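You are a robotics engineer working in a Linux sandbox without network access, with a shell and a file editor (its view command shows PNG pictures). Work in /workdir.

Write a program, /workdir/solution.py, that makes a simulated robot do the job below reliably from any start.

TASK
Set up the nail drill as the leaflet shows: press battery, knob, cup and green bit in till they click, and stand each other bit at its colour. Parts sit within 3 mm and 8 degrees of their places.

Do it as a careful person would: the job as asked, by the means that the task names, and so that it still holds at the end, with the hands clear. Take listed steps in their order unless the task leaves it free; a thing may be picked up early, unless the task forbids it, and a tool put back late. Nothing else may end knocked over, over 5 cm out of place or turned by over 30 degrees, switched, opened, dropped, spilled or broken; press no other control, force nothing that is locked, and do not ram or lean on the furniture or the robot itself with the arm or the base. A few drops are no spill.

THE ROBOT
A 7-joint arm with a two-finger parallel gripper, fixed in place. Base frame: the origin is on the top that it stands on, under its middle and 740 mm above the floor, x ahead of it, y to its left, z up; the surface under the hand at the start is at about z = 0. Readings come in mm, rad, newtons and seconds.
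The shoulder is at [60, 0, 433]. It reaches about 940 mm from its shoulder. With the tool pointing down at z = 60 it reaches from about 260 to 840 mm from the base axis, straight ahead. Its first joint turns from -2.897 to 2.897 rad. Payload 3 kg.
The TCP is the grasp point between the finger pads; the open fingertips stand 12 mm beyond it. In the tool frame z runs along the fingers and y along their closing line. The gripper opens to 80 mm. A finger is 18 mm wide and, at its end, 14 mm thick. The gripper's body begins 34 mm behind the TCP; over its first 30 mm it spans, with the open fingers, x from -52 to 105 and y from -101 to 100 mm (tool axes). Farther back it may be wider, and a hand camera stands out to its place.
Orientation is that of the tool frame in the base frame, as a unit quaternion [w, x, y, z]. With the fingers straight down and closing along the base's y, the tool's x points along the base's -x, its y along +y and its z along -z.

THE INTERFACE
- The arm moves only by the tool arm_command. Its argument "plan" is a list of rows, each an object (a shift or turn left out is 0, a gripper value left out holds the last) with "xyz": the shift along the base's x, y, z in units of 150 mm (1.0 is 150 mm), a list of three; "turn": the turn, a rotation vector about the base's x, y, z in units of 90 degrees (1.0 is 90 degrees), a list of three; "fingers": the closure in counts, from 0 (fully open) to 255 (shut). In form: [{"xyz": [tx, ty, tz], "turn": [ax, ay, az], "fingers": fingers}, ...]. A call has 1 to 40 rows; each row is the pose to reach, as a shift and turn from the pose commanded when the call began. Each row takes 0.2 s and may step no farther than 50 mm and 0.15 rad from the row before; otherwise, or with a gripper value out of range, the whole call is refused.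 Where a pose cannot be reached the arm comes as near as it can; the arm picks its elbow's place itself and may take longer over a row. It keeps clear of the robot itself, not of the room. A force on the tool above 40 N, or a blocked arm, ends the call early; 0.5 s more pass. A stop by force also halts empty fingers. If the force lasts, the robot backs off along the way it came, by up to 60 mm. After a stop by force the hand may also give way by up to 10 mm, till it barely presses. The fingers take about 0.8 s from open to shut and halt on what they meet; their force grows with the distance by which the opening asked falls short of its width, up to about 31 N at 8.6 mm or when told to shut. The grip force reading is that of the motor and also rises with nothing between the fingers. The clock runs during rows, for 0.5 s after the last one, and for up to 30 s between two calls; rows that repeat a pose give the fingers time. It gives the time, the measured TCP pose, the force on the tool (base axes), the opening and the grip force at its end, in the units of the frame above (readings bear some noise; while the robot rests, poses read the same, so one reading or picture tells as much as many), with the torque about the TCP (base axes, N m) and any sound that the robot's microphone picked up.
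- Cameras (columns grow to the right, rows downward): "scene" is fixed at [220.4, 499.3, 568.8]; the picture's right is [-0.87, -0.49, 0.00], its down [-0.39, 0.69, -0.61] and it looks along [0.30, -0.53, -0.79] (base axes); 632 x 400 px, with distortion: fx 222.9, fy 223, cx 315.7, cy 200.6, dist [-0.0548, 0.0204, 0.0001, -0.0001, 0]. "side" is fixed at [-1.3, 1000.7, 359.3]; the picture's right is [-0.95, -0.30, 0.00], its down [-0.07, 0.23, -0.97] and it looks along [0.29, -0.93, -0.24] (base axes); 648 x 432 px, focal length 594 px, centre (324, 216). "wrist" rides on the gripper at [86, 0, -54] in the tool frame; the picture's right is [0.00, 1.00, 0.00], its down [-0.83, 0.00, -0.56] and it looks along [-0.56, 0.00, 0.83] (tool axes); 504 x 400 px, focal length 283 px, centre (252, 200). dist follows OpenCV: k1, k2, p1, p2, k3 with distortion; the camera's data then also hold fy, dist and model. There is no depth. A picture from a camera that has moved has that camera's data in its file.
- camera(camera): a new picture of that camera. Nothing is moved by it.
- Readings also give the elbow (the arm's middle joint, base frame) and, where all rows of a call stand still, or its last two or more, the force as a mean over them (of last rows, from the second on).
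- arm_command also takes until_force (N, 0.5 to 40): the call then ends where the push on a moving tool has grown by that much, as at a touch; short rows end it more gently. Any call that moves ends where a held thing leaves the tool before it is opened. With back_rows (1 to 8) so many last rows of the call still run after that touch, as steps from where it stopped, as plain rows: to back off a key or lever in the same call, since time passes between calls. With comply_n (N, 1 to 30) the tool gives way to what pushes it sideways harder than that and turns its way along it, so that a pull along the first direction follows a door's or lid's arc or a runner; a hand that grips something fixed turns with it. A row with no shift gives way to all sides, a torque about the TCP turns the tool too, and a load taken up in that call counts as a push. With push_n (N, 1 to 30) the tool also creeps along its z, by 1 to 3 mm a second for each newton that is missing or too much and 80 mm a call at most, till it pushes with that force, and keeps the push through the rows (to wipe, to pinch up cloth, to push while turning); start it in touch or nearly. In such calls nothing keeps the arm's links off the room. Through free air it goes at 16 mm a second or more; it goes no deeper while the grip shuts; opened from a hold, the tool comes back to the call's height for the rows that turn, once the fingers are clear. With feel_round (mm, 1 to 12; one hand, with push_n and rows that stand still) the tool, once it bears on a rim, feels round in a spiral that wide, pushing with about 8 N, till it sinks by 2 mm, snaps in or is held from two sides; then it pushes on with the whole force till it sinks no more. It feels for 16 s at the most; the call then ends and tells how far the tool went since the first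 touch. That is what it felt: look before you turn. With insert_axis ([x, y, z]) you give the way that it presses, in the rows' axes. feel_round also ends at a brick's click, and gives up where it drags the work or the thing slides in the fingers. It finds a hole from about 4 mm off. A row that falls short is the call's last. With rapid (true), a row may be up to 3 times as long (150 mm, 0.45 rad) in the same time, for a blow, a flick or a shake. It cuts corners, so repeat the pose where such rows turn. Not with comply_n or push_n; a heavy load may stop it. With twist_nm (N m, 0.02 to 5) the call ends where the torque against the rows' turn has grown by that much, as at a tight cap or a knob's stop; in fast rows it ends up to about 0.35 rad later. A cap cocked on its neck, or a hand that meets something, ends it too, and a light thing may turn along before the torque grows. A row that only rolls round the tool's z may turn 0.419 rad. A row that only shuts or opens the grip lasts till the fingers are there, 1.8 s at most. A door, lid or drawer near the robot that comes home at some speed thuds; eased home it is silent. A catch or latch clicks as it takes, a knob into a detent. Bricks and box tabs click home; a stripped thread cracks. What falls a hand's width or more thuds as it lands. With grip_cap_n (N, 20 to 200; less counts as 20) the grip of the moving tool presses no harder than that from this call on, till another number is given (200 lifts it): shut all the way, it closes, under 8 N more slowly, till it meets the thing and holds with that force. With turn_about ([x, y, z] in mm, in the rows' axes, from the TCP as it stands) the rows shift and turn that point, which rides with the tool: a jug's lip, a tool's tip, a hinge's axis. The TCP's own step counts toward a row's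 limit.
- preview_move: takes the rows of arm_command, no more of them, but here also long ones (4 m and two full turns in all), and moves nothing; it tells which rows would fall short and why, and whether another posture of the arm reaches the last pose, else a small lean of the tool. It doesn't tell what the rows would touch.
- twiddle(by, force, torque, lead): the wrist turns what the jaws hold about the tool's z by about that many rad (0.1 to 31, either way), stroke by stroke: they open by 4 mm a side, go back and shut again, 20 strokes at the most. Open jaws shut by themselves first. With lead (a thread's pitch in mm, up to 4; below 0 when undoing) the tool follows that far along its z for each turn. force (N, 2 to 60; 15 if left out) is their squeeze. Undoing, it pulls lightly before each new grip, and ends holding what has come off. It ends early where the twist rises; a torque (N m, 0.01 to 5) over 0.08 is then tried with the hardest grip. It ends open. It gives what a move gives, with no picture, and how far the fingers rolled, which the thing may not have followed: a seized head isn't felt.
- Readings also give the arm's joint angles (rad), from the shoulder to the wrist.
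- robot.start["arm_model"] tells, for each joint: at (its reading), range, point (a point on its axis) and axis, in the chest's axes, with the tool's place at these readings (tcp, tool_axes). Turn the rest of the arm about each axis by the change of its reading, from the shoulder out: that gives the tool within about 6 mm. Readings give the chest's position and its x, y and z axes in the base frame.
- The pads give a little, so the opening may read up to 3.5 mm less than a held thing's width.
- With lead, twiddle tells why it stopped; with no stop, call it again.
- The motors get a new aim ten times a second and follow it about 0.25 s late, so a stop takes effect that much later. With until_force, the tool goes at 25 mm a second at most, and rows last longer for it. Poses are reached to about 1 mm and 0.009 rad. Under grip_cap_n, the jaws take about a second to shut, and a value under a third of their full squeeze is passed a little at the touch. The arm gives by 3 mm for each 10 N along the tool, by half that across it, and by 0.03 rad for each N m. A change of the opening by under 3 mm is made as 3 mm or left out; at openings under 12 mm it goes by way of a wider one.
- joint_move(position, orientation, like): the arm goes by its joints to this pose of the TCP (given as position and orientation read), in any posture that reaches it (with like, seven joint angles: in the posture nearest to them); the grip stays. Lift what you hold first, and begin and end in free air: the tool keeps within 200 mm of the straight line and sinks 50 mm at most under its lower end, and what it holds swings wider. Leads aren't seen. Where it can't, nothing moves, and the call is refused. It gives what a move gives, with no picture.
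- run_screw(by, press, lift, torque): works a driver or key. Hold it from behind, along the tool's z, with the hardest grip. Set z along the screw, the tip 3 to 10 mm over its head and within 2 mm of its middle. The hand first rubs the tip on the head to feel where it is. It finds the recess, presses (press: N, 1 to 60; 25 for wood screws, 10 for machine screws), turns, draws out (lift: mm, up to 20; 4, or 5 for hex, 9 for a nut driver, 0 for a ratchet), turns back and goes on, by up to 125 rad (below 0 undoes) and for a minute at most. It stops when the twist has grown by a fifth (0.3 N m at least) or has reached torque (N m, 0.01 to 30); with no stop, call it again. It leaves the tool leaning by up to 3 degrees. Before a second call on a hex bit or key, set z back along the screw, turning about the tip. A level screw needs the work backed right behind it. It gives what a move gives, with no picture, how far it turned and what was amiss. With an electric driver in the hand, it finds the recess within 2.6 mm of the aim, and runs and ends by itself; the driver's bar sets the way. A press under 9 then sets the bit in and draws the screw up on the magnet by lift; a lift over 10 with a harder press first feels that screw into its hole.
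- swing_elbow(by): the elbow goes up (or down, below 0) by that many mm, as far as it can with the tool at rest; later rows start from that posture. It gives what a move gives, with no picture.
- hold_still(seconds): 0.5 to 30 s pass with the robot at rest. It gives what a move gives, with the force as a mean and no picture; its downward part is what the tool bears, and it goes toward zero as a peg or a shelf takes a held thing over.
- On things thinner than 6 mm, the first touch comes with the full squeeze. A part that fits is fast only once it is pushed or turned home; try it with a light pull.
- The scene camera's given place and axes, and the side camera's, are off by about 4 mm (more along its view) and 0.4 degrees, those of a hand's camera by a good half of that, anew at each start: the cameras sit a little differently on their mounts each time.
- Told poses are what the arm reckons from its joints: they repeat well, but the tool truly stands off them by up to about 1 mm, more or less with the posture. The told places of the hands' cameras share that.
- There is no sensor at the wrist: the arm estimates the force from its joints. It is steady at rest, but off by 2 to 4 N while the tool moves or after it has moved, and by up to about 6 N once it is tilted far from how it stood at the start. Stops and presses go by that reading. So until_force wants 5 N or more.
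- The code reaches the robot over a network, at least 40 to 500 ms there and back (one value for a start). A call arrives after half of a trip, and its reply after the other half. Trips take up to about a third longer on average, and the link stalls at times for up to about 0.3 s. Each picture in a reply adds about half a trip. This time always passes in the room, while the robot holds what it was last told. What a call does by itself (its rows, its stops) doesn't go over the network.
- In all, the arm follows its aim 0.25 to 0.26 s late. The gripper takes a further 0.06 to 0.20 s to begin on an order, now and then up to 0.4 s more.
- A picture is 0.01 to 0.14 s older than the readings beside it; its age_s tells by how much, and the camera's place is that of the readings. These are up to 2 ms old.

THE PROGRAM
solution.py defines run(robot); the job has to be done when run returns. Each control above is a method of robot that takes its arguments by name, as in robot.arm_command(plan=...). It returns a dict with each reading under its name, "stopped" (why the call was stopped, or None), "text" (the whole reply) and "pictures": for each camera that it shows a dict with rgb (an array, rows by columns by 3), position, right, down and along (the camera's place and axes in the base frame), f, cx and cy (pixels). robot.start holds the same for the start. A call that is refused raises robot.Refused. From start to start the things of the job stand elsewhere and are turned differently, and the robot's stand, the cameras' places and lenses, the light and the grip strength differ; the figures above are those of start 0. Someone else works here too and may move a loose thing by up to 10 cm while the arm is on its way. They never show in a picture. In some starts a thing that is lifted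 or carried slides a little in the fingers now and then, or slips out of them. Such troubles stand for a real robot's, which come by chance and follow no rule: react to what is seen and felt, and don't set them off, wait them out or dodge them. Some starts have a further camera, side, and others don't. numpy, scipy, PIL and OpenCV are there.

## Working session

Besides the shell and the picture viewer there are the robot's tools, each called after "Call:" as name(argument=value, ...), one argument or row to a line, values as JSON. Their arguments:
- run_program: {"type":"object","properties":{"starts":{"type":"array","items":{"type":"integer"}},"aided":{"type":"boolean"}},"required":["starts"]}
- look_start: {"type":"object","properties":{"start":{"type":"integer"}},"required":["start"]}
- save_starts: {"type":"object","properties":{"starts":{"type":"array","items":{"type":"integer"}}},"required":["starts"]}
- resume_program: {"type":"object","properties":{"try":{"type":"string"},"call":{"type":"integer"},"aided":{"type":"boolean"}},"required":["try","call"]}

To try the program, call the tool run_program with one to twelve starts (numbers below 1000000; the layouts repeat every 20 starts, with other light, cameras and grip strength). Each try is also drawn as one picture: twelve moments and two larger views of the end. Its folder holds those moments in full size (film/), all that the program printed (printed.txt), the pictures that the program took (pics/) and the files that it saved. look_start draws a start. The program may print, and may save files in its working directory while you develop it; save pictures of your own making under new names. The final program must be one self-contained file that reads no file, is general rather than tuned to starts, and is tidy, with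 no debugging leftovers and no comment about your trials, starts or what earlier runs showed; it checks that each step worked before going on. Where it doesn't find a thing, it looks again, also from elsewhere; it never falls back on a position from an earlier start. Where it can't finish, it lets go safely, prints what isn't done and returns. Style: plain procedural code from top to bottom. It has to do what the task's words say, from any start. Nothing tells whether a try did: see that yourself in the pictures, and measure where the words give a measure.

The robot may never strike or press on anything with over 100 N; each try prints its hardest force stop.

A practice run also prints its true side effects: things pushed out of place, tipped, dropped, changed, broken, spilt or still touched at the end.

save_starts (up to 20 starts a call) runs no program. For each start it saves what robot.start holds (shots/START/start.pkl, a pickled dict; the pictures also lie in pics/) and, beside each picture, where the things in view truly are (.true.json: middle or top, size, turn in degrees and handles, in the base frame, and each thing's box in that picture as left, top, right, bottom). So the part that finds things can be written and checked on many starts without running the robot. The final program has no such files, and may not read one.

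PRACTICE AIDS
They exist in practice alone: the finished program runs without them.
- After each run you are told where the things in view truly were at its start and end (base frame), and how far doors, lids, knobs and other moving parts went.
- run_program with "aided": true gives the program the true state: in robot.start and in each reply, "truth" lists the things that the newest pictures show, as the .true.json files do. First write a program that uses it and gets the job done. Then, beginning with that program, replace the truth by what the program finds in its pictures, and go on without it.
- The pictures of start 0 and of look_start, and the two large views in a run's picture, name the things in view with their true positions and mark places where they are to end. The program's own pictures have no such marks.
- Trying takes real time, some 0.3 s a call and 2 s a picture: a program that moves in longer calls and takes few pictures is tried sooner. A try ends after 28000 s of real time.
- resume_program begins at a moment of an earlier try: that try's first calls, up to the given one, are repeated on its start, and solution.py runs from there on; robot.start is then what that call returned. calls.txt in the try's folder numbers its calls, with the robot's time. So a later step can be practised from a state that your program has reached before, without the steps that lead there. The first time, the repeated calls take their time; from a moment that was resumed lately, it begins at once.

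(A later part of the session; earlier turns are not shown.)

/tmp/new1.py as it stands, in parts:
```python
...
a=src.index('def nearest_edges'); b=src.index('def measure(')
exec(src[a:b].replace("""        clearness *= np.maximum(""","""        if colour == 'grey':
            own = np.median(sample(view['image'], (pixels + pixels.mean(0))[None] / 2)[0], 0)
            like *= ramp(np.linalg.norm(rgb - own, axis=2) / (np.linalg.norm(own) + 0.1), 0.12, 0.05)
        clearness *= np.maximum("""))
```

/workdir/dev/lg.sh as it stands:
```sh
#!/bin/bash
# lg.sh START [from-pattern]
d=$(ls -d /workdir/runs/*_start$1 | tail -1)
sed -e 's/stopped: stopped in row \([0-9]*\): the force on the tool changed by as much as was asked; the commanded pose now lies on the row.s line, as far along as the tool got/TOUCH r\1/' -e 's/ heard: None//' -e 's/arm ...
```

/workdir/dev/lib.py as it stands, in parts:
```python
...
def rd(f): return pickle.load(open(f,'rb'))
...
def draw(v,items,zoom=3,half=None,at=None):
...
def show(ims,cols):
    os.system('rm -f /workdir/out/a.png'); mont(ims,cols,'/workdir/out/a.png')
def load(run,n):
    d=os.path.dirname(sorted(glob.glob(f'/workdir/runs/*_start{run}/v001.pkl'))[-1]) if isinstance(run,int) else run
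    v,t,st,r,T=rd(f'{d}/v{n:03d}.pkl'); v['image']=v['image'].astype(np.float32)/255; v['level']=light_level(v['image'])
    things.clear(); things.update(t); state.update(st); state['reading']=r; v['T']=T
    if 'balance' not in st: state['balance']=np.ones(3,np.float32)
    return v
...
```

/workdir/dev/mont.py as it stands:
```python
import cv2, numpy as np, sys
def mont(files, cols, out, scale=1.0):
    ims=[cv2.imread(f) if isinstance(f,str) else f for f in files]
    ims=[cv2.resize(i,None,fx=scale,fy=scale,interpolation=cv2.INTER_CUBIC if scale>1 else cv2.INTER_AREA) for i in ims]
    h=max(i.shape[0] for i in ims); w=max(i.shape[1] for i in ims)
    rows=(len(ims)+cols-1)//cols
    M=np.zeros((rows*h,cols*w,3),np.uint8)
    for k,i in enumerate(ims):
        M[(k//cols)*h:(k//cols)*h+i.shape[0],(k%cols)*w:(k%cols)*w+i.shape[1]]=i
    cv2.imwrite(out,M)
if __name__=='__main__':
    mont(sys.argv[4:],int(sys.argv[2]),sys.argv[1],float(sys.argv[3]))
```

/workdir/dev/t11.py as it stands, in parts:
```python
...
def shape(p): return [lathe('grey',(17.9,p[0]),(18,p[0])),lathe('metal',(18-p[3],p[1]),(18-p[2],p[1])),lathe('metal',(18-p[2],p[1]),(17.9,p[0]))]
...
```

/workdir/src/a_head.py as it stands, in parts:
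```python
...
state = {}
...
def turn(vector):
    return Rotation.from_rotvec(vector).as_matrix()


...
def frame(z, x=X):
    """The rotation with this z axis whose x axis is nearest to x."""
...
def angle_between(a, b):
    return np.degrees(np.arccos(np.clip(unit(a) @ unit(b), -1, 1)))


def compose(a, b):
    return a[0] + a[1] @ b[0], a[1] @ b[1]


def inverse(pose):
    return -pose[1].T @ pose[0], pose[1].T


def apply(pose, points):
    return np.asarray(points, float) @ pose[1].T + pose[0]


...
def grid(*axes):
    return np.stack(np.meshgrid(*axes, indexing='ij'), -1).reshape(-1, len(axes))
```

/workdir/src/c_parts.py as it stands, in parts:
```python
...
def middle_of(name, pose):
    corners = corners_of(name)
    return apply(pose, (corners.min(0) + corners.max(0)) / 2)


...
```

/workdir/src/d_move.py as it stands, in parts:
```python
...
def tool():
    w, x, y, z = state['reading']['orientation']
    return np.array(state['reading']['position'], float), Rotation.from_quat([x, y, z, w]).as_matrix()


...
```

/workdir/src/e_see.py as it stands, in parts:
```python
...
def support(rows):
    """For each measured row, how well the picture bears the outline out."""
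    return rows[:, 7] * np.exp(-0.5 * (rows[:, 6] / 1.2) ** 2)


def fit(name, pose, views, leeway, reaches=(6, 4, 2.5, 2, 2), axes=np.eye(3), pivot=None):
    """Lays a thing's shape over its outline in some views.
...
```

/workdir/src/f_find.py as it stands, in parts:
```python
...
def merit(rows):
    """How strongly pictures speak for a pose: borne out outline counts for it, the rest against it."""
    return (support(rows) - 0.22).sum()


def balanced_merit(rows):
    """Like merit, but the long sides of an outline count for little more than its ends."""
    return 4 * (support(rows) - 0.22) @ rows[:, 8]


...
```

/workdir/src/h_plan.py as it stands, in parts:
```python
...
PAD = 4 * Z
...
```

Call:
run_program(
  starts=[360,361,363,369,370,377,378,379],
  aided=true,
)

```text
start 360: the program ran to its end; ended at 903 s after 546 calls; force stops 0; side effects: none; picture: runs/035_start360/film.png
truly, at the start (base frame, mm): nail drill dock middle [327.0, 165.0, 26.0], turned 162.0 degrees; drill handpiece middle [303.0, 368.0, 59.0], turned 82.0 degrees; polishing bit middle [310.0, -129.0, 28.0], turned 100.0 degrees; polishing bit middle [178.0, -70.0, 29.0], turned 100.0 degrees; polishing bit middle [334.0, -42.0, 29.0], turned 100.0 degrees; polishing bit middle [257.0, -56.0, 27.0], turned 100.0 degrees; drill battery pack middle [194.0, 454.0, 49.0], turned -78.0 degrees; speed knob middle [209.0, 377.0, 29.0], turned 82.0 degrees; handpiece cup middle [485.0, 463.0, 15.0], turned 63.0 degrees; polishing bit middle [226.0, -143.0, 30.0], turned 100.0 degrees; nail drill leaflet middle [554.0, 199.0, 133.0], turned -90.0 degrees; nail drill parts board middle [263.0, -95.0, 10.0], turned -80.0 degrees
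truly, at the end (base frame, mm): nail drill dock middle [327.0, 165.0, 26.0], turned 162.0 degrees; drill handpiece middle [268.0, 161.0, 99.0], turned 2.0 degrees; polishing bit middle [384.0, 185.0, 45.0], turned 110.0 degrees; polishing bit middle [354.0, 194.0, 46.0], turned 130.0 degrees; polishing bit middle [323.0, 204.0, 46.0], turned 172.0 degrees; polishing bit middle [292.0, 214.0, 44.0], turned -122.0 degrees; drill battery pack middle [374.0, 127.0, 43.0], turned 163.0 degrees; speed knob middle [321.0, 146.0, 49.0], turned 50.0 degrees; handpiece cup middle [267.0, 161.0, 50.0], turned -45.0 degrees; polishing bit middle [268.0, 161.0, 163.0], turned 166.0 degrees; nail drill leaflet middle [554.0, 199.0, 133.0], turned -90.0 degrees; nail drill parts board middle [264.0, -96.0, 10.0], turned -80.0 degrees
The nail drill is set up.
cpu 216 pictures 115

start 361: the program ran to its end; ended at 844 s after 527 calls; force stops 0; side effects: none; picture: runs/035_start361/film.png
truly, at the start (base frame, mm): nail drill dock middle [371.0, -43.0, 26.0], turned 145.0 degrees; drill handpiece middle [558.0, 81.0, 59.0], turned 42.0 degrees; polishing bit middle [216.0, -249.0, 28.0], turned 47.0 degrees; polishing bit middle [240.0, -72.0, 7.0], turned 84.0 degrees; polishing bit middle [299.0, -216.0, 29.0], turned 47.0 degrees; polishing bit middle [242.0, -162.0, 27.0], turned 47.0 degrees; drill battery pack middle [531.0, 218.0, 49.0], turned -118.0 degrees; speed knob middle [492.0, 149.0, 29.0], turned 42.0 degrees; handpiece cup middle [611.0, 135.0, 30.0], turned 42.0 degrees; polishing bit middle [154.0, -189.0, 30.0], turned 47.0 degrees; nail drill parts board middle [545.0, 149.0, 10.0], turned -138.0 degrees
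truly, at the end (base frame, mm): nail drill dock middle [371.0, -43.0, 26.0], turned 145.0 degrees; drill handpiece middle [312.0, -28.0, 99.0], turned 85.0 degrees; polishing bit middle [430.0, -41.0, 45.0], turned -173.0 degrees; polishing bit middle [405.0, -23.0, 46.0], turned -107.0 degrees; polishing bit middle [378.0, -5.0, 46.0], turned 73.0 degrees; polishing bit middle [352.0, 14.0, 44.0], turned 117.0 degrees; drill battery pack middle [404.0, -93.0, 44.0], turned 145.0 degrees; speed knob middle [359.0, -59.0, 49.0], turned -173.0 degrees; handpiece cup middle [312.0, -29.0, 50.0], turned -179.0 degrees; polishing bit middle [312.0, -28.0, 163.0], turned 108.0 degrees
The nail drill is set up.
cpu 262 pictures 116

start 363: the program ran to its end; ended at 886 s after 474 calls; force stops 0; side effects: drill bit blue is still touched; picture: runs/035_start363/film.png
truly, at the start (base frame, mm): nail drill dock middle [335.0, 217.0, 26.0], turned 8.0 degrees; drill handpiece middle [331.0, 461.0, 59.0], turned 84.0 degrees; polishing bit middle [290.0, -12.0, 28.0], turned 90.0 degrees; polishing bit middle [170.0, 69.0, 29.0], turned 90.0 degrees; polishing bit middle [329.0, 69.0, 29.0], turned 90.0 degrees; polishing bit middle [250.0, 69.0, 27.0], turned 90.0 degrees; drill battery pack middle [219.0, 543.0, 49.0], turned -76.0 degrees; speed knob middle [236.0, 466.0, 29.0], turned 84.0 degrees; handpiece cup middle [414.0, 542.0, 21.0], turned 3.0 degrees; polishing bit middle [205.0, -11.0, 30.0], turned 90.0 degrees; nail drill leaflet middle [579.0, 243.0, 133.0], turned -89.0 degrees; nail drill parts board middle [250.0, 29.0, 10.0], turned -90.0 degrees
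truly, at the end (base frame, mm): nail drill dock middle [334.0, 217.0, 26.0], turned 8.0 degrees; drill handpiece middle [387.0, 247.0, 99.0], turned 148.0 degrees; polishing bit middle [290.0, -12.0, 28.0], turned 90.0 degrees; polishing bit middle [339.0, 75.0, 402.0], turned 93.0 degrees; polishing bit middle [355.0, 183.0, 46.0], turned -180.0 degrees; polishing bit middle [387.0, 188.0, 44.0], turned -63.0 degrees; drill battery pack middle [276.0, 231.0, 44.0], turned -172.0 degrees; speed knob middle [331.0, 237.0, 49.0], turned -141.0 degrees; handpiece cup middle [387.0, 246.0, 50.0], turned 45.0 degrees; polishing bit middle [387.0, 247.0, 163.0], turned 120.0 degrees; nail drill parts board middle [250.0, 29.0, 10.0], turned -90.0 degrees; nail drill leaflet middle [579.0, 243.0, 133.0], turned -89.0 degrees
Trouble: the hand was held up on its way.
Trouble: the hand has no room.
Trouble: there was no place to put the blue down.
Trouble: the hand has no room.
Trouble: the hand has no room.
Trouble: there was no place to put the blue down.
Trouble: the hand has no room.
Trouble: the hand has no room.
Trouble: the hand has no room.
Trouble: there was no place to put the blue down.
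Not done: blue, yellow
cpu 240 pictures 108

start 369: the program ran to its end; ended at 1074 s after 674 calls; force stops 0; side effects: none; picture: runs/035_start369/film.png
truly, at the start (base frame, mm): nail drill dock middle [384.0, -48.0, 26.0], turned -52.0 degrees; drill handpiece middle [564.0, 120.0, 59.0], turned 54.0 degrees; polishing bit middle [190.0, -239.0, 28.0], turned 47.0 degrees; polishing bit middle [157.0, -98.0, 29.0], turned 47.0 degrees; polishing bit middle [274.0, -205.0, 29.0], turned 47.0 degrees; polishing bit middle [317.0, -120.0, 5.0], turned -102.0 degrees; drill battery pack middle [508.0, 247.0, 49.0], turned -106.0 degrees; speed knob middle [484.0, 172.0, 29.0], turned 54.0 degrees; handpiece cup middle [676.0, 110.0, 17.0], turned -110.0 degrees; polishing bit middle [128.0, -180.0, 30.0], turned 47.0 degrees; nail drill parts board middle [536.0, 183.0, 10.0], turned -126.0 degrees; nail drill leaflet middle [646.0, -122.0, 133.0], turned -128.0 degrees
truly, at the end (base frame, mm): nail drill dock middle [384.0, -48.0, 26.0], turned -53.0 degrees; drill handpiece middle [435.0, -79.0, 99.0], turned -139.0 degrees; polishing bit middle [326.0, -32.0, 45.0], turned 91.0 degrees; polishing bit middle [345.0, -57.0, 46.0], turned -108.0 degrees; polishing bit middle [365.0, -83.0, 46.0], turned -104.0 degrees; polishing bit middle [384.0, -108.0, 44.0], turned 180.0 degrees; drill battery pack middle [367.0, 10.0, 43.0], turned 127.0 degrees; speed knob middle [399.0, -36.0, 49.0], turned -95.0 degrees; handpiece cup middle [435.0, -79.0, 50.0], turned 27.0 degrees; polishing bit middle [435.0, -79.0, 163.0], turned 125.0 degrees
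The nail drill is set up.
cpu 287 pictures 126

start 370: the program ran to its end; ended at 1122 s after 479 calls; force stops 0; side effects: none; picture: runs/035_start370/film.png
truly, at the start (base frame, mm): nail drill dock middle [367.0, -91.0, 26.0], turned 177.0 degrees; drill handpiece middle [520.0, 26.0, 59.0], turned 39.0 degrees; polishing bit middle [115.0, -292.0, 28.0], turned 41.0 degrees; polishing bit middle [141.0, -129.0, 21.0], turned 89.0 degrees; polishing bit middle [201.0, -268.0, 29.0], turned 41.0 degrees; polishing bit middle [149.0, -209.0, 27.0], turned 41.0 degrees; drill battery pack middle [500.0, 163.0, 49.0], turned -121.0 degrees; speed knob middle [457.0, 96.0, 29.0], turned 39.0 degrees; handpiece cup middle [575.0, 76.0, 30.0], turned 39.0 degrees; polishing bit middle [59.0, -227.0, 30.0], turned 41.0 degrees; nail drill parts board middle [510.0, 94.0, 10.0], turned -141.0 degrees
truly, at the end (base frame, mm): nail drill dock middle [366.0, -91.0, 26.0], turned 177.0 degrees; drill handpiece middle [309.0, -110.0, 99.0], turned 53.0 degrees; polishing bit middle [416.0, -58.0, 45.0], turned -145.0 degrees; polishing bit middle [150.0, -62.0, 7.0], turned 87.0 degrees; polishing bit middle [353.0, -54.0, 46.0], turned 103.0 degrees; polishing bit middle [321.0, -53.0, 44.0], turned -173.0 degrees; drill battery pack middle [421.0, -117.0, 43.0], turned 177.0 degrees; speed knob middle [365.0, -111.0, 49.0], turned 92.0 degrees; handpiece cup middle [309.0, -110.0, 50.0], turned 80.0 degrees; polishing bit middle [309.0, -110.0, 163.0], turned 111.0 degrees; nail drill parts board middle [510.0, 94.0, 10.0], turned -141.0 degrees
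Trouble: the hand cannot get at the blue.
Trouble: the hand cannot get at the blue.
Trouble: the hand has no room.
Trouble: the hand has no room.
Trouble: the hand has no room.
Trouble: the hand has no room.
Trouble: the hand has no room.
Not done: blue
cpu 661 pictures 105

start 377: the program ran to its end; ended at 1140 s after 677 calls; force stops 0; side effects: none; picture: runs/035_start377/film.png
truly, at the start (base frame, mm): nail drill dock middle [353.0, 196.0, 26.0], turned -76.0 degrees; drill handpiece middle [318.0, 383.0, 59.0], turned 97.0 degrees; polishing bit middle [320.0, -123.0, 28.0], turned 90.0 degrees; polishing bit middle [173.0, 23.0, 7.0], turned 78.0 degrees; polishing bit middle [359.0, -42.0, 29.0], turned 90.0 degrees; polishing bit middle [299.0, 36.0, 5.0], turned -69.0 degrees; drill battery pack middle [190.0, 438.0, 49.0], turned -63.0 degrees; speed knob middle [224.0, 367.0, 29.0], turned 97.0 degrees; handpiece cup middle [304.0, 457.0, 30.0], turned 97.0 degrees; polishing bit middle [235.0, -122.0, 30.0], turned 90.0 degrees; nail drill parts board middle [254.0, 411.0, 10.0], turned -83.0 degrees; nail drill leaflet middle [559.0, 118.0, 133.0], turned -86.0 degrees
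truly, at the end (base frame, mm): nail drill dock middle [353.0, 196.0, 26.0], turned -77.0 degrees; drill handpiece middle [387.0, 146.0, 99.0], turned 67.0 degrees; polishing bit middle [307.0, 234.0, 45.0], turned 76.0 degrees; polishing bit middle [314.0, 204.0, 46.0], turned -151.0 degrees; polishing bit middle [322.0, 172.0, 46.0], turned -97.0 degrees; polishing bit middle [330.0, 141.0, 44.0], turned 45.0 degrees; drill battery pack middle [362.0, 256.0, 43.0], turned -77.0 degrees; speed knob middle [373.0, 201.0, 49.0], turned 70.0 degrees; handpiece cup middle [388.0, 147.0, 50.0], turned -169.0 degrees; polishing bit middle [387.0, 146.0, 163.0], turned 148.0 degrees; nail drill leaflet middle [559.0, 118.0, 133.0], turned -86.0 degrees; nail drill parts board middle [280.0, -83.0, 10.0], turned -90.0 degrees
The nail drill is set up.
cpu 360 pictures 131

start 378: the program ran to its end; ended at 1264 s after 718 calls; force stops 0; side effects: none; picture: runs/035_start378/film.png
truly, at the start (base frame, mm): nail drill dock middle [291.0, 259.0, 26.0], turned -96.0 degrees; drill handpiece middle [318.0, 444.0, 59.0], turned 72.0 degrees; polishing bit middle [294.0, -33.0, 28.0], turned 94.0 degrees; polishing bit middle [206.0, 125.0, 7.0], turned -90.0 degrees; polishing bit middle [326.0, 51.0, 29.0], turned 95.0 degrees; polishing bit middle [274.0, 113.0, 5.0], turned 114.0 degrees; drill battery pack middle [225.0, 547.0, 49.0], turned -88.0 degrees; speed knob middle [226.0, 468.0, 29.0], turned 72.0 degrees; handpiece cup middle [336.0, 517.0, 30.0], turned 72.0 degrees; polishing bit middle [208.0, -39.0, 30.0], turned 95.0 degrees; nail drill leaflet middle [530.0, 210.0, 133.0], turned -90.0 degrees; nail drill parts board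 middle [250.0, 4.0, 10.0], turned -85.0 degrees
truly, at the end (base frame, mm): nail drill dock middle [291.0, 258.0, 26.0], turned -97.0 degrees; drill handpiece middle [306.0, 201.0, 99.0], turned -124.0 degrees; polishing bit middle [260.0, 310.0, 45.0], turned 107.0 degrees; polishing bit middle [256.0, 278.0, 46.0], turned 1.0 degrees; polishing bit middle [253.0, 246.0, 46.0], turned 148.0 degrees; polishing bit middle [249.0, 215.0, 44.0], turned 166.0 degrees; drill battery pack middle [319.0, 312.0, 44.0], turned -97.0 degrees; speed knob middle [310.0, 256.0, 49.0], turned -160.0 degrees; handpiece cup middle [306.0, 200.0, 50.0], turned 43.0 degrees; polishing bit middle [306.0, 201.0, 163.0], turned 136.0 degrees; nail drill leaflet middle [530.0, 210.0, 133.0], turned -90.0 degrees; nail drill parts board middle [250.0, 4.0, 10.0], turned -86.0 degrees
Trouble: the black slipped out of the fingers.
The nail drill is set up.
cpu 425 pictures 148

start 379: the program ran to its end; ended at 802 s after 521 calls; force stops 0; side effects: none; picture: runs/035_start379/film.png
truly, at the start (base frame, mm): nail drill dock middle [260.0, -196.0, 26.0], turned -35.0 degrees; drill handpiece middle [438.0, -35.0, 59.0], turned 62.0 degrees; polishing bit middle [54.0, -382.0, 28.0], turned 48.0 degrees; polishing bit middle [137.0, -348.0, 29.0], turned 48.0 degrees; polishing bit middle [79.0, -295.0, 27.0], turned 48.0 degrees; drill battery pack middle [365.0, 83.0, 49.0], turned -98.0 degrees; speed knob middle [352.0, 6.0, 29.0], turned 62.0 degrees; handpiece cup middle [469.0, 33.0, 30.0], turned 62.0 degrees; polishing bit middle [-8.0, -324.0, 30.0], turned 48.0 degrees; nail drill parts board middle [401.0, 24.0, 10.0], turned -118.0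 degrees; nail drill leaflet middle [435.0, -380.0, 133.0], turned -136.0 degrees
truly, at the end (base frame, mm): nail drill dock middle [259.0, -196.0, 26.0], turned -35.0 degrees; drill handpiece middle [318.0, -210.0, 99.0], turned 30.0 degrees; polishing bit middle [199.0, -198.0, 45.0], turned -79.0 degrees; polishing bit middle [226.0, -216.0, 46.0], turned 62.0 degrees; polishing bit middle [251.0, -235.0, 46.0], turned 28.0 degrees; polishing bit middle [278.0, -253.0, 44.0], turned -103.0 degrees; drill battery pack middle [226.0, -145.0, 44.0], turned 144.0 degrees; speed knob middle [271.0, -179.0, 49.0], turned -128.0 degrees; handpiece cup middle [318.0, -210.0, 50.0], turned 3.0 degrees; polishing bit middle [318.0, -210.0, 163.0], turned 125.0 degrees; nail drill parts board middle [401.0, 24.0, 10.0], turned -118.0 degrees
The nail drill is set up.
cpu 217 pictures 110
```

```bash
cd /workdir; dev/lg.sh 363 "place red" | cut -c1-200 | head -70; cat src/h_plan.py
```

```text
817s place red v95 c436 cpu8 
817s plan_pick blue v95 c436 cost 16.1 slant -52 skew -0 at [172.4 69.7 40.2] open 26 q [0.4 0.5 0. 2.7 0.1 0.8 0. ] goal [323.1 178.7 21.2]
817s prepare blue v95 c436 
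830s refine blue v96 c442 [169. 68.7 4.7] err [-0.9 -0.2 -0.3] tilt 0:0
833s refine blue v97 c444 [169.1 68.9 4.6] err [-0.9 -0.2 -0.4] tilt 0:0
836s refine blue v98 c446 [169.2 68.9 4.4] err [-0.9 -0.1 -0.6] tilt 0:0
844s grasped grip@[0.2 0. 4.1] tip@[-26.1 -0. 24. ]
844s measure_hold v99 c451 grip@[0. -0.1 3.9] tip@[-26.3 -0.1 23.7] slant -53.0 side 0.1 gap 10.5 err [-0.6 0.3 -0.1] tilt 0:1
844s pick blue v99 c451 
858s refine dock v100 c458 [334.2 216.5 39.3] err [0.2 -0.5 -0.7] tilt 0:0
858s measure_hold v100 c458 grip@[7.3 0.3 -1.8] tip@[-18.3 0.2 19. ] slant -51.0 side 0.2 gap 10.5 err [0.3 1.3 10.3] tilt 2:0
858s SLID from grasped grip@[0.2 0. 4.1] tip@[-26.1 -0. 24. ]
861s refine dock v101 c460 [334.1 216.6 39.3] err [0.1 -0.4 -0.7] tilt 0:0
861s measure_hold v101 c460 grip@[7.4 -0.1 -1.7] tip@[-18.3 -0.1 19. ] slant -51.1 side -0.0 gap 10.5 err [0.7 0.8 9.9] tilt 0:1
861s call 461 TOUCH r2 F [0.5, -0.9, -1.3] at [321.0, 175.7, 76.1] gap 10.5
866s place blue RAISED Failed('the hand was held up on its way') v 101 call 462
866s measure_hold v102 c463 grip@[7.2 -0.5 -1.9] tip@[-18.4 -0.3 18.9] slant -50.9 side -0.2 gap 10.5 err [0.1 1. 10.4] tilt 0:1
866s place blue RAISED Failed('the hand has no room') v 102 call 463
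866s put_down RAISED Failed('there was no place to put the blue down') v 102 call 463
866s measure_hold v103 c464 grip@[7.2 -0.5 -1.9] tip@[-18.4 -0.3 18.9] slant -50.9 side -0.2 gap 10.5 err [0.1 1. 10.4] tilt 0:1
866s place blue RAISED Failed('the hand has no room') v 103 call 464
866s measure_hold v104 c465 grip@[7.2 -0.5 -1.9] tip@[-18.4 -0.3 18.9] slant -50.9 side -0.2 gap 10.5 err [0.1 1. 10.4] tilt 0:1
866s place blue RAISED Failed('the hand has no room') v 104 call 465
866s put_down RAISED Failed('there was no place to put the blue down') v 104 call 465
866s measure_hold v105 c466 grip@[7.2 -0.5 -1.9] tip@[-18.4 -0.3 18.9] slant -50.9 side -0.2 gap 10.5 err [0.1 1. 10.4] tilt 0:1
866s place blue RAISED Failed('the hand has no room') v 105 call 466
866s measure_hold v106 c467 grip@[7.2 -0.5 -1.9] tip@[-18.4 -0.3 18.9] slant -50.9 side -0.2 gap 10.5 err [0.1 1. 10.4] tilt 0:1
866s place blue RAISED Failed('the hand has no room') v 106 call 467
866s measure_hold v107 c468 grip@[7.2 -0.5 -1.9] tip@[-18.4 -0.3 18.9] slant -50.9 side -0.2 gap 10.5 err [0.1 1. 10.4] tilt 0:1
866s place blue RAISED Failed('the hand has no room') v 107 call 468
866s put_down RAISED Failed('there was no place to put the blue down') v 107 call 468


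# ---------------------------------------------------------------- choosing grasps

PAD = 4 * Z
STAND_OFF = 60
HOVER = 22
AWKWARD = 12


def is_end_on(hold):
    """Whether the camera looks along a part in this hold, so that its head hides its tip."""
    return angle_between(hold[1][:, 2], CAMERA[0] - hold[0]) < 16


def square_holds(name):
    """Ways to hold a part between the pads (its pose in the tool's frame), each with what speaks against it."""
    found = []
    for slant in np.arange(-150, 151, 7.5):
        axis = turn(Y * np.radians(slant)) @ -Z
        for roll in (0, np.pi / 2) if name == 'battery' else (0,):
            hold = PAD - axis * PARTS[name]['grip'], frame(axis, np.cross(Y, axis)) @ turn(Z * roll)
            found.append((abs(slant) / 20 + max(-slant, 0) / 40 + 4 * is_end_on(hold) + roll, hold))
    return found


def rough_holds(name, pose):
    """Ways to hold a part that only serve to move it: also askew in the fingers, or off their middle."""
    found = [(0, hold) for _, hold in square_holds(name)]
    for _ in range(0 if name == 'battery' else 600):
        tilt, (along, aside) = dice.uniform(-1, 1), dice.uniform(-1, 1, 2) * (6, 1.5)
        rotation = turn(Z * dice.uniform(0, 2 * np.pi)) @ frame(-Z) @ turn(Y * tilt)
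        hand = apply(pose, Z * (PARTS[name]['grip'] + along)) - rotation @ (PAD + Y * aside), rotation
        hold = compose(inverse(hand), (pose[0], frame(pose[1][:, 2], Z)))
        if abs(hold[1][1, 2]) < 0.72:
            found.append((0.5 + 6 * hold[1][1, 2] ** 2 + abs(along) / 5 + abs(aside), hold))
    return found


def width_in(name, hold):
    """How wide a part is between the pads, a thin shank aside."""
    corners = corners_of(name)
    return np.ptp(apply(hold, corners[np.hypot(corners[:, 0], corners[:, 1]) > 1.8])[:, 1])


def stances(name, pose, hold, opening, taking):
    """The tool's poses that have a part in this hold, raised a little where the fingers would meet the ground."""
    if name == 'battery':
        rotations = pose[1] @ spin(2, np.array([0, np.pi])) @ hold[1].T
    else:
        rotations = frame(pose[1][:, 2], Z) @ spin(2, np.arange(24) * np.pi / 12) @ hold[1].T
    positions = pose[0] - rotations @ hold[0]
    tips = carried((positions, rotations), finger_points(opening))
    rises = np.maximum(ground_under(tips) + 1.2 - tips[..., 2], 0).max(1)
    in_pad = apply(hold, Z * PARTS[name]['grip']) - PAD - rotations[:, 2] * rises[:, None]
    good = abs(in_pad).max(1) < 6.5 if taking else rises < 5
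    return (positions + np.outer(rises, Z))[good], rotations[good]


def route(poses, blocks):
    """A posture for the first pose from which the arm goes straight on through the others: (cost, posture)."""
    found = easy_postures(poses[0])
    if not len(found):
        return np.inf, None
    costs = strain(found) + 0.1 * np.maximum(20 - arm_clearance(found, blocks), 0)
    best = np.inf, None
    for _ in range(3):
        if costs.min() > best[0]:
            break
        path = [found[costs.argmin()]]
        for pose in poses[1:]:
            path.append(None if path[-1] is None else follow(path[-1], pose))
        if path[-1] is not None and limit_room(np.array(path)).min() > 0.03:
            spare = arm_clearance(np.array(path), blocks).min()
            if spare > 0:
                cost = strain(np.array(path)).max() + 0.1 * max(20 - spare, 0)
                best = min(best, (cost, path[0]), key=lambda each: each[0])
        costs[abs(found - path[0]).max(1) < 0.4] = np.inf
    return best


def lift_for(name, pose):
    """How far a part has to rise before it is free."""
    return 8 + max(0, -floating(name, pose)[1])


def best_stance(name, pose, hold, rise, taking, limit=np.inf):
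    """How the hand best takes a part at a pose, or leaves it there; None if there is no way under the limit's cost.

    The empty hand comes or goes along its fingers. The part goes straight up, or comes straight down, by rise.
    """
    blocks, best = obstacles(name), None
    way = [(STAND_OFF, 0), (0, 0), (0, rise), (40, rise)] if taking else [(0, rise), (0, 0), (STAND_OFF, 0)]
    steps = np.vstack([(0, 0)] + [np.linspace(a, b, 4) for a, b in zip(way, way[1:])])
    for play, handicap in ((14, 0), (9, 1.5), (6, 3)):
        opening = width_in(name, hold) + play
        if handicap > limit or opening > 78:
            continue
        positions, rotations = stances(name, pose, hold, opening, taking)
        spares = np.full(len(positions), 40.0)
        for back, up in steps:
            free = spares > 0
            if free.any():
                poses = positions[free] - rotations[free, :, 2] * back + Z * up, rotations[free]
                spares[free] = np.minimum(spares[free], hand_clearance(poses, opening, blocks))
        ranked = []
        for stance, spare in zip(zip(positions, rotations), spares):
            crowding = handicap + 0.4 * max(10 - spare, 0) + state['shyness'] * dice.uniform()
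            found = postures(stance) if spare > 0 and crowding < limit else []
            if len(found):
                ranked.append((crowding + strain(found).min(), crowding, stance))
        for least, crowding, stance in sorted(ranked, key=lambda each: each[0]):
            if least < limit - 0.3:
                cost, posture = route([backed(shifted(stance, Z * up), back) for back, up in way], blocks)
                if cost + crowding < limit:
                    limit = cost + crowding
                    best = dict(cost=limit, stance=stance, posture=posture, opening=opening)
    return best


def plan_pick(name, pose, holds, goals, rise):
    """How best to take a part from a pose so that it can be left at one of some others; None if there is no way."""
    best, limit = None, np.inf
    for cost, hold in sorted(holds, key=lambda each: each[0]):
        if cost > limit - 0.3 or apply(hold, corners_of(name))[:, 2].min() < -29:
            continue
        taking = best_stance(name, pose, hold, lift_for(name, pose), True, limit - cost)
        for goal in goals if taking else []:
            spent = cost + taking['cost']
            leaving = best_stance(name, goal, compose(inverse(taking['stance']), pose), rise, False, limit - spent)
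            if leaving:
                limit = spent + leaving['cost']
                best = dict(taking, cost=limit, goal=goal)
    return best


def plan_to_seat(name, pose):
    return plan_pick(name, pose, square_holds(name), [seat_of(name)], PARTS[name]['depth'] + HOVER)


def plan_ahead(name, pose):
    """The plan to take a part from a pose to its seat, once the parts before it are in theirs."""
    known = dict(things)
    for other in list(PARTS)[:list(PARTS).index(name)]:
        if other not in RINGS:
            things[other] = seat_of(other)
    plan = plan_to_seat(name, pose)
    things.clear()
    things.update(known)
    return plan


def lying(name, level):
    """The rotation that a part comes to rest in on its side, heading this way."""
    corners = corners_of(name) - Z * 0.63 * size_of(name)[2]
    rotations = [frame(level + Z * rise, np.cross(Z, level)) for rise in np.linspace(-0.25, 0.25, 21)]
    return max(rotations, key=lambda rotation: (corners @ rotation[2]).min())


def resting(name, spot, rotation):
    """The pose of a part that rests at a spot."""
    pose = spot - rotation @ SHAPES[name][0]['middle'], rotation
    return shifted(pose, -Z * floating(name, pose)[1])


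def free_places(name, count):
    """Poses for a part to rest in on the open mat."""
    spots_ = SHOULDER * (1, 1, 0) + heading(dice.uniform(-2, 2, 800)) * dice.uniform(330, 600, (800, 1))
    room = np.min([distance_to(each, spots_ + 20 * Z) for each in obstacles(name) if each is not TABLE], 0)
    room = np.minimum(room, inside_mat(spots_))
    for index, spot in enumerate(spots_[np.argsort(-np.minimum(room, 140), kind='stable')[:count]]):
        level = turn(Z * dice.uniform(-1.7, 1.7)) @ unit((SHOULDER - spot) * (1, 1, 0))
        stands = name in ('battery', 'knob') and index % 2 == 0
        yield resting(name, spot, frame(Z, level) if stands else lying(name, level))


def board_places(name):
    """Poses for a bit to lie in on a board, its head towards an edge, where the hand can come at it from low down."""
    for board in BOARDS if name in BITS else ():
        for edge in np.array([(52, 0, 0), (-52, 0, 0), (0, 87, 0), (0, -87, 0)]):
            level = things[board][1] @ turn(Z * dice.uniform(-0.6, 0.6)) @ unit(edge)
            yield resting(name, apply(things[board], edge), lying(name, level))


def good_places(name):
    """Resting places from which a part can be taken to its seat, each with the cost of that, the best first."""
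    places = [(plan_ahead(name, pose), pose) for pose in (*board_places(name), *free_places(name, 10))]
    return sorted([(plan['cost'], pose) for plan, pose in places if plan], key=lambda each: each[0])


def plan_drag(name):
    """How the fingertips best bear on a lying part and draw it towards more room; None if there is no way."""
    blocks, corners = obstacles(name), apply(things[name], corners_of(name))
    width = size_of(name)[1]
    top = apply(things[name], Z * PARTS[name]['grip']) + Z * width / 2
    shifts = np.vstack([0 * Z, 35 * heading(np.arange(24) * np.pi / 12)])
    room = sum(np.min([distance_to(each, top + shifts + Z * up) for each in blocks if each is not TABLE], 0)
               for up in (0, 50))
    for shift in shifts[np.argsort(-room)][:(room > room[0]).sum()]:
        swept = corners + np.linspace(0 * Z, shift, 8)[:, None] + 3 * Z
        spares = clearance(swept, 0, blocks)
        if spares.min() < min(spares[0], 1) - 0.5:
            continue
        leans = heading(dice.uniform(0, 2 * np.pi, 1500)) * dice.uniform(0, 0.9, (1500, 1))
        rotations = turn(leans) @ spin(2, dice.uniform(0, 2 * np.pi, 1500)) @ frame(-Z)
        positions = top - rotations[:, :, 2] * TIP
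        offsets = [shift * share - 2 * Z for share in (0, 0.3, 0.6, 1)]
        offsets += [-rotations[:, :, 2] * back for back in (20, STAND_OFF)]
        spares = np.min([hand_clearance((positions + offset, rotations), width / 2, blocks) for offset in offsets], 0)
        costs = np.linalg.norm(leans, axis=1) + 4 * abs(rotations[:, 2, 1]) - 2 * abs(rotations[:, :, 1] @ unit(shift))
        for index in [index for index in np.argsort(costs) if spares[index] > 0][:30]:
            stance = positions[index], rotations[index]
            end = shifted(stance, shift)
            posture = route([backed(stance, STAND_OFF), stance, end, backed(end, STAND_OFF)], blocks)[1]
            if posture is not None:
                return dict(stance=stance, posture=posture, shift=shift)
    return None
```

```bash
cd /workdir; dev/lg.sh 370 | grep -n "blue\|drag\|take_stock\|RAISED" | cut -c1-220 | head -70
```

```text
10:200s inspect blue v26 c85 cpu5 (True, 'err [0.9 0.6 -0.7] tilt 30:30')
13:228s take_stock v30 c99 cpu92 
14:228s plan_pick blue v30 c99 False
15:228s plan_pick blue v30 c99 cpu13 False
16:228s prepare blue v30 c99 cpu52 
172:837s plan_pick blue v98 c437 False
173:837s plan_pick blue v98 c437 cpu13 False
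174:837s prepare blue v98 c437 cpu52 
175:837s plan_pick blue v98 c437 False
176:837s plan_pick blue v98 c437 cpu14 False
177:837s prepare blue v98 c437 cpu42 
178:837s plan_pick blue v98 c437 False
179:837s plan_pick blue v98 c437 cpu20 False
180:837s plan_drag blue v98 c437 [142.6 -137.7 43.3] z [-0.4 0.5 -0.8] shift [33.8 9.1 0. ]
181:879s refine blue v99 c442 [151.2 -121.3 -0.4] err [0.8 0. -0.7] tilt 30:30
183:906s inspect blue v101 c454 cpu4 (True, 'err [1.1 0.4 -0.2] tilt 31:30')
184:906s drag blue v101 c454 cpu9 
185:906s plan_pick blue v101 c454 False
186:906s plan_pick blue v101 c454 cpu13 False
187:906s plan_drag blue v101 c454 [141.6 -136.6 43.4] z [-0.3 0.6 -0.7] shift [33.8 9.1 0. ]
188:932s refine blue v102 c459 [153.8 -126.4 -0.2] err [0.9 0.3 -0.5] tilt 30:30
190:967s inspect blue v104 c472 cpu6 (True, 'err [0.2 -0.2 -0.1] tilt 100:101')
191:967s drag blue v104 c472 cpu9 
192:967s plan_pick blue v104 c472 False
193:967s plan_drag blue v104 c472 cpu20 None
194:993s drag blue RAISED Failed('the hand has no room') v 104 call 473
195:993s prepare blue RAISED Failed('the hand has no room') v 104 call 473
196:993s plan_pick blue v104 c473 False
197:993s plan_drag blue v104 c473 cpu19 None
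198:1024s drag blue RAISED Failed('the hand has no room') v 104 call 474
199:1024s prepare blue RAISED Failed('the hand has no room') v 104 call 474
200:1024s plan_pick blue v104 c474 False
201:1024s plan_drag blue v104 c474 cpu19 None
202:1056s drag blue RAISED Failed('the hand has no room') v 104 call 475
203:1056s prepare blue RAISED Failed('the hand has no room') v 104 call 475
204:1056s plan_pick blue v104 c475 False
205:1056s plan_drag blue v104 c475 cpu24 None
206:1087s drag blue RAISED Failed('the hand has no room') v 104 call 476
207:1087s prepare blue RAISED Failed('the hand has no room') v 104 call 476
208:1087s plan_pick blue v104 c476 False
209:1087s plan_drag blue v104 c476 cpu19 None
210:1118s drag blue RAISED Failed('the hand has no room') v 104 call 477
211:1118s prepare blue RAISED Failed('the hand has no room') v 104 call 477
```

```bash
cd /workdir; cat dev/lib.py; cat > dev/t60.py <<'EOF'
exec(open('/workdir/dev/lib.py').read())
ims=[]
for n in (99,100,101,102):
    v,T=load(363,n)[:2] if isinstance(load(363,n),tuple) else (load(363,n),None)
    ims.append((v['image']*255).astype(np.uint8))
im=np.vstack([np.hstack(ims[:2]),np.hstack(ims[2:])])
from PIL import Image
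Image.fromarray(im).resize((im.shape[1]*3//2,im.shape[0]*3//2)).save('/workdir/out/a.png')
EOF
python dev/t60.py
```

```text
import sys,glob,pickle,os,time; sys.path.insert(0,'/workdir/dev')
from mont import mont
for _f in sorted(glob.glob('/workdir/src/*.py')): exec(compile(open(_f).read(),_f,'exec'))
np.set_printoptions(suppress=True,linewidth=170,precision=2)
NAMES={44:'black',46:'yellow',47:'red',48:'blue',49:'green'}
def tname(t):
    n=t['name']
    if 'polishing' in n: return NAMES[int(t['size'][2])]
    if 'knob' not in n and 'drill' not in n and 'handpiece' not in n: return None
    for k in ('battery','knob','cup','handpiece','dock','leaflet','board'):
        if k in n: return k
def rdir(s): return sorted(glob.glob(f'/workdir/runs/*_start{s}'))[0]
def truths(r,T=None):
    T={} if T is None else T
    for t in r['truth']:
        n=tname(t)
        if not n: continue
        c=np.array(t['centre'],float); yaw=np.radians(t['yaw'])
        if n=='board': n='first board' if np.arctan2(c[1],c[0])>0.15 else 'second board'
        if n=='leaflet': p=compose(upright(c[0],c[1],0,yaw+np.pi/2),upright(-96.5,0,0))
        elif n in PARTS: p=upright(c[0],c[1],t['foot_top_z'][0],yaw)
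        else: p=upright(c[0],c[1],40 if n=='dock' else 20,yaw)
        T[n]=dict(t,pose=p)
    return T
def rd(f): return pickle.load(open(f,'rb'))
STARTS=[100,101,110,114,103,107,109,112,115,116,117,119]
class FakeRobot:
    def camera(self,camera): return self.r
state.update(robot=FakeRobot(),mount=upright(0,0,0),balance=np.ones(3,np.float32),walls=[],held=None,heard='',doubted=[],brought=set(),missed=[])
def view_of(f):
    r=rd(f); state['robot'].r=r; state['reading']=r['reading']; v=snapshot(); v['r']=r; v['name']=os.path.basename(f); return v
def quick_balance(views):
    im=np.vstack([v['image'][::4,::4].reshape(-1,3) for v in views])+1e-3; m=(im[:,1]>im[:,0]*1.04)&(im[:,1]>im[:,2])&(im[:,1]>.25)&(im[:,0]>im[:,1]*.6)
    L=np.log(im[m]); state['balance']=(np.exp(-np.median(L-L[:,1:2],0))*(0.87,1,0.93)).astype(np.float32)
def draw(v,items,zoom=3,half=None,at=None):
    im=cv2.cvtColor((np.clip(v['image']*state['balance'],0,1)**0.8*255).astype(np.uint8),cv2.COLOR_RGB2BGR)
    if half:
        c=project(v,at if at is not None else apply(items[0][1],Z*size_of(items[0][0])[2]/2)).round().astype(int); o=c-half
        im=cv2.warpAffine(im,np.float32([[1,0,-o[0]],[0,1,-o[1]]]),(2*half,2*half))
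    else: o=np.zeros(2)
    im=cv2.resize(im,None,fx=zoom,fy=zoom,interpolation=cv2.INTER_CUBIC)
    for name,pose in items:
        for colour,P,u,n in outline(name,pose,v,solids(v,name)):
            d,c=nearest_edges(v,colour,u,n,2); s=c*np.exp(-.5*(d/1.2)**2)
            for a,b in zip(u,s):
                x,y=((a-o+.5)*zoom).astype(int); cv2.rectangle(im,(x,y),(x+(zoom>2),y+(zoom>2)),(0,255,0) if b>.3 else (255,0,255),-1)
    return im
def first_truths(s):
    T={}
    for t in [dict(truth=json.load(open(f'/workdir/shots/{s%20}/pics/000_{c}.true.json'))['things']) for c in ('scene','wrist')]+[rd(f) for f in sorted(glob.glob(rdir(s)+'/*.pkl'),key=lambda f:-rd(f)['reading']['time_s'])]: truths(t,T)
    return T
import json
def world(s):
    t,st=rd(f'/workdir/out/world{s}.pkl'); things.clear(); things.update(t); state.update(st)
def show(ims,cols):
    os.system('rm -f /workdir/out/a.png'); mont(ims,cols,'/workdir/out/a.png')
def load(run,n):
    d=os.path.dirname(sorted(glob.glob(f'/workdir/runs/*_start{run}/v001.pkl'))[-1]) if isinstance(run,int) else run
    v,t,st,r,T=rd(f'{d}/v{n:03d}.pkl'); v['image']=v['image'].astype(np.float32)/255; v['level']=light_level(v['image'])
    things.clear(); things.update(t); state.update(st); state['reading']=r; v['T']=T
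    if 'balance' not in st: state['balance']=np.ones(3,np.float32)
    return v
def plan_map(title='',extra=(),S=0.42):
    im=np.full((int(1100*S),int(1600*S),3),255,np.uint8)
    px=lambda P:np.c_[(850-P[:,1])*S,(900-P[:,0])*S].astype(np.int32)
    G=grid(np.arange(-200,900,8.),np.arange(-750,850,8.),[0]); 
    for p in px(G[inside_mat(G)>0]): cv2.circle(im,tuple(p),2,(215,235,215),-1)
    for b in STAND[:3]: cv2.polylines(im,[cv2.convexHull(px(apply(b[:2],grid([-1,1],[-1,1],[-1,1])*b[2])))],True,(90,90,90),1)
    C=dict(green=(0,160,0),red=(0,0,255),blue=(255,0,0),yellow=(0,200,220),cup=(180,100,255),handpiece=(0,120,255))
    for n,p in list(things.items())+list(extra):
        P=apply(p,corners_of(n)) if n!='leaflet' else apply(blocks_of(n,p)[0][:2],grid([-1,1],[-1,1],[-1,1])*blocks_of(n,p)[0][2])
        h=cv2.convexHull(px(P))
        if n in PARTS: cv2.fillConvexPoly(im,h,C.get(n,(0,0,0))); cv2.circle(im,tuple(px(p[0][None])[0]),2,(0,0,0),-1)
        else: cv2.polylines(im,[h],True,(40,120,180) if 'board' in n else (0,0,0),1)
    for n,at in RINGS.items(): cv2.circle(im,tuple(px(apply(things['dock'],[(*at,0)]))[0]),3,C.get(n,(0,0,0)),1)
    cv2.putText(im,title,(4,20),0,.7,(0,0,200),2)
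    return im
def stacked(poses): return np.array([p for p, _ in poses]), np.array([r for _, r in poses])
def slant_of(h): return np.degrees(np.arctan2(-h[1][0,2],-h[1][2,2]))
```

```bash
cd /workdir; cat > dev/t60.py <<'EOF'
exec(open('/workdir/dev/lib.py').read())
ims=[]
for n in (99,100,101,102):
    v=load(363,n); hand=tool(); 
    true=compose(hand,rd(sorted(glob.glob('/workdir/runs/*_start363/v100.pkl'))[-1])[2]['grasped'])
    at=apply(hand,np.array([-8,0,12.]))
    ims.append(draw(v,[],zoom=4,half=60,at=at))
    ims.append(draw(v,[('blue',true)],zoom=4,half=60,at=at))
    ims.append(draw(v,[('blue',compose(hand,state['hold']))],zoom=4,half=60,at=at))
show(ims[3:9],3)
v=load(363,100); hand=tool(); name='blue'; grasped=state['grasped']; pivot=apply(inverse(grasped),PAD)
pose,rows=fit(name,compose(hand,grasped),[v],(0.3,0.6,0.3,2,1,1),axes=hand[1],pivot=pivot)
print('base',len(rows),merit(rows),balanced_merit(rows),support(rows).mean())
for slide, swivel in grid([0, -4, 4, -9, 9], [0, -0.2, 0.2, -0.45, 0.45]):
    rotation = turn(Y * swivel) @ grasped[1]
    start,point,across=(PAD - rotation @ (pivot + Z * slide), rotation), pivot + Z * slide, 0.25
    axes = hand[1] @ frame(start[1][:, 2], np.cross(Y, start[1][:, 2]))
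    pose, rows = fit(name, compose(hand, start), [v], (across, 1, 2, 3, 4, 3), (9, 6, 4, 2, 2), axes, point)
    print(slide,swivel,len(rows),round(merit(rows),1),round(balanced_merit(rows),1),round(support(rows).mean(),2),round(angle_between(pose[1][:, 2], hand[1] @ grasped[1][:, 2]),1),middle_of(name,pose)-v['T'][name]['centre'])
EOF
python dev/t60.py
```

```text
base 0 0.0 0.0 nan
0.0 0.0 0 0.0 0.0 nan 0.0 [0.1  1.52 1.13]
0.0 -0.2 12 9.3 12.2 1.0 11.9 [-0.44 -0.31  1.15]
0.0 0.2 12 5.3 9.6 0.66 9.3 [0.5  2.22 3.47]
0.0 -0.45 32 5.9 4.7 0.4 20.8 [-0.44 -0.65  3.37]
0.0 0.45 52 -6.8 -11.4 0.09 24.7 [2.13 5.07 1.22]
-4.0 0.0 10 7.7 10.2 0.99 1.1 [0.3  1.04 7.38]
-4.0 -0.2 19 9.9 12.8 0.74 12.5 [-0.31 -0.1   3.54]
-4.0 0.2 9 6.5 10.0 0.94 7.9 [0.02 2.   6.18]
-4.0 -0.45 50 2.6 1.2 0.27 25.4 [-0.83 -0.58  5.13]
-4.0 0.45 45 -4.5 -8.1 0.12 24.6 [0.48 3.09 6.43]
4.0 0.0 0 0.0 0.0 nan 0.0 [ 0.1   1.53 -2.87]
4.0 -0.2 12 9.3 12.2 0.99 9.9 [-0.55 -0.51 -2.41]
4.0 0.2 11 -0.9 -1.2 0.14 9.1 [ 0.53  3.43 -2.21]
4.0 -0.45 13 10.0 12.9 0.99 18.2 [-0.63 -0.63  1.06]
4.0 0.45 24 2.8 5.2 0.34 19.5 [-0.45  6.13 -1.65]
-9.0 0.0 15 11.1 13.1 0.96 1.8 [ 0.29  1.31 10.26]
-9.0 -0.2 8 2.0 3.5 0.47 9.2 [-0.5   1.08  8.1 ]
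-9.0 0.2 15 11.2 14.4 0.96 6.5 [0.35 1.63 9.12]
-9.0 -0.45 44 -3.9 -1.6 0.13 19.9 [ 0.17  2.3  11.38]
-9.0 0.45 49 -7.1 -10.8 0.08 24.0 [-0.15  2.25  9.  ]
9.0 0.0 0 0.0 0.0 nan 0.0 [ 0.1   1.54 -7.87]
9.0 -0.2 12 9.3 12.9 0.99 8.4 [-0.7  -0.84 -7.25]
9.0 0.2 6 -0.4 -0.1 0.16 4.6 [-0.28  2.95 -6.8 ]
9.0 -0.45 37 -5.5 -5.1 0.07 29.8 [-5.02 -6.12 -6.11]
9.0 0.45 33 -7.3 -11.6 0.0 25.8 [ 3.69  8.4  -5.99]/workdir/dev/t60.py:13: RuntimeWarning: Mean of empty slice.
  print('base',len(rows),merit(rows),balanced_merit(rows),support(rows).mean())
numpy/_core/_methods.py:144: RuntimeWarning: invalid value encountered in scalar divide
  ret = ret.dtype.type(ret / rcount)
/workdir/dev/t60.py:19: RuntimeWarning: Mean of empty slice.
  print(slide,swivel,len(rows),round(merit(rows),1),round(balanced_merit(rows),1),round(support(rows).mean(),2),round(angle_between(pose[1][:, 2], hand[1] @ grasped[1][:, 2]),1),middle_of(name,pose)-v['T'][name]['centre'])
```

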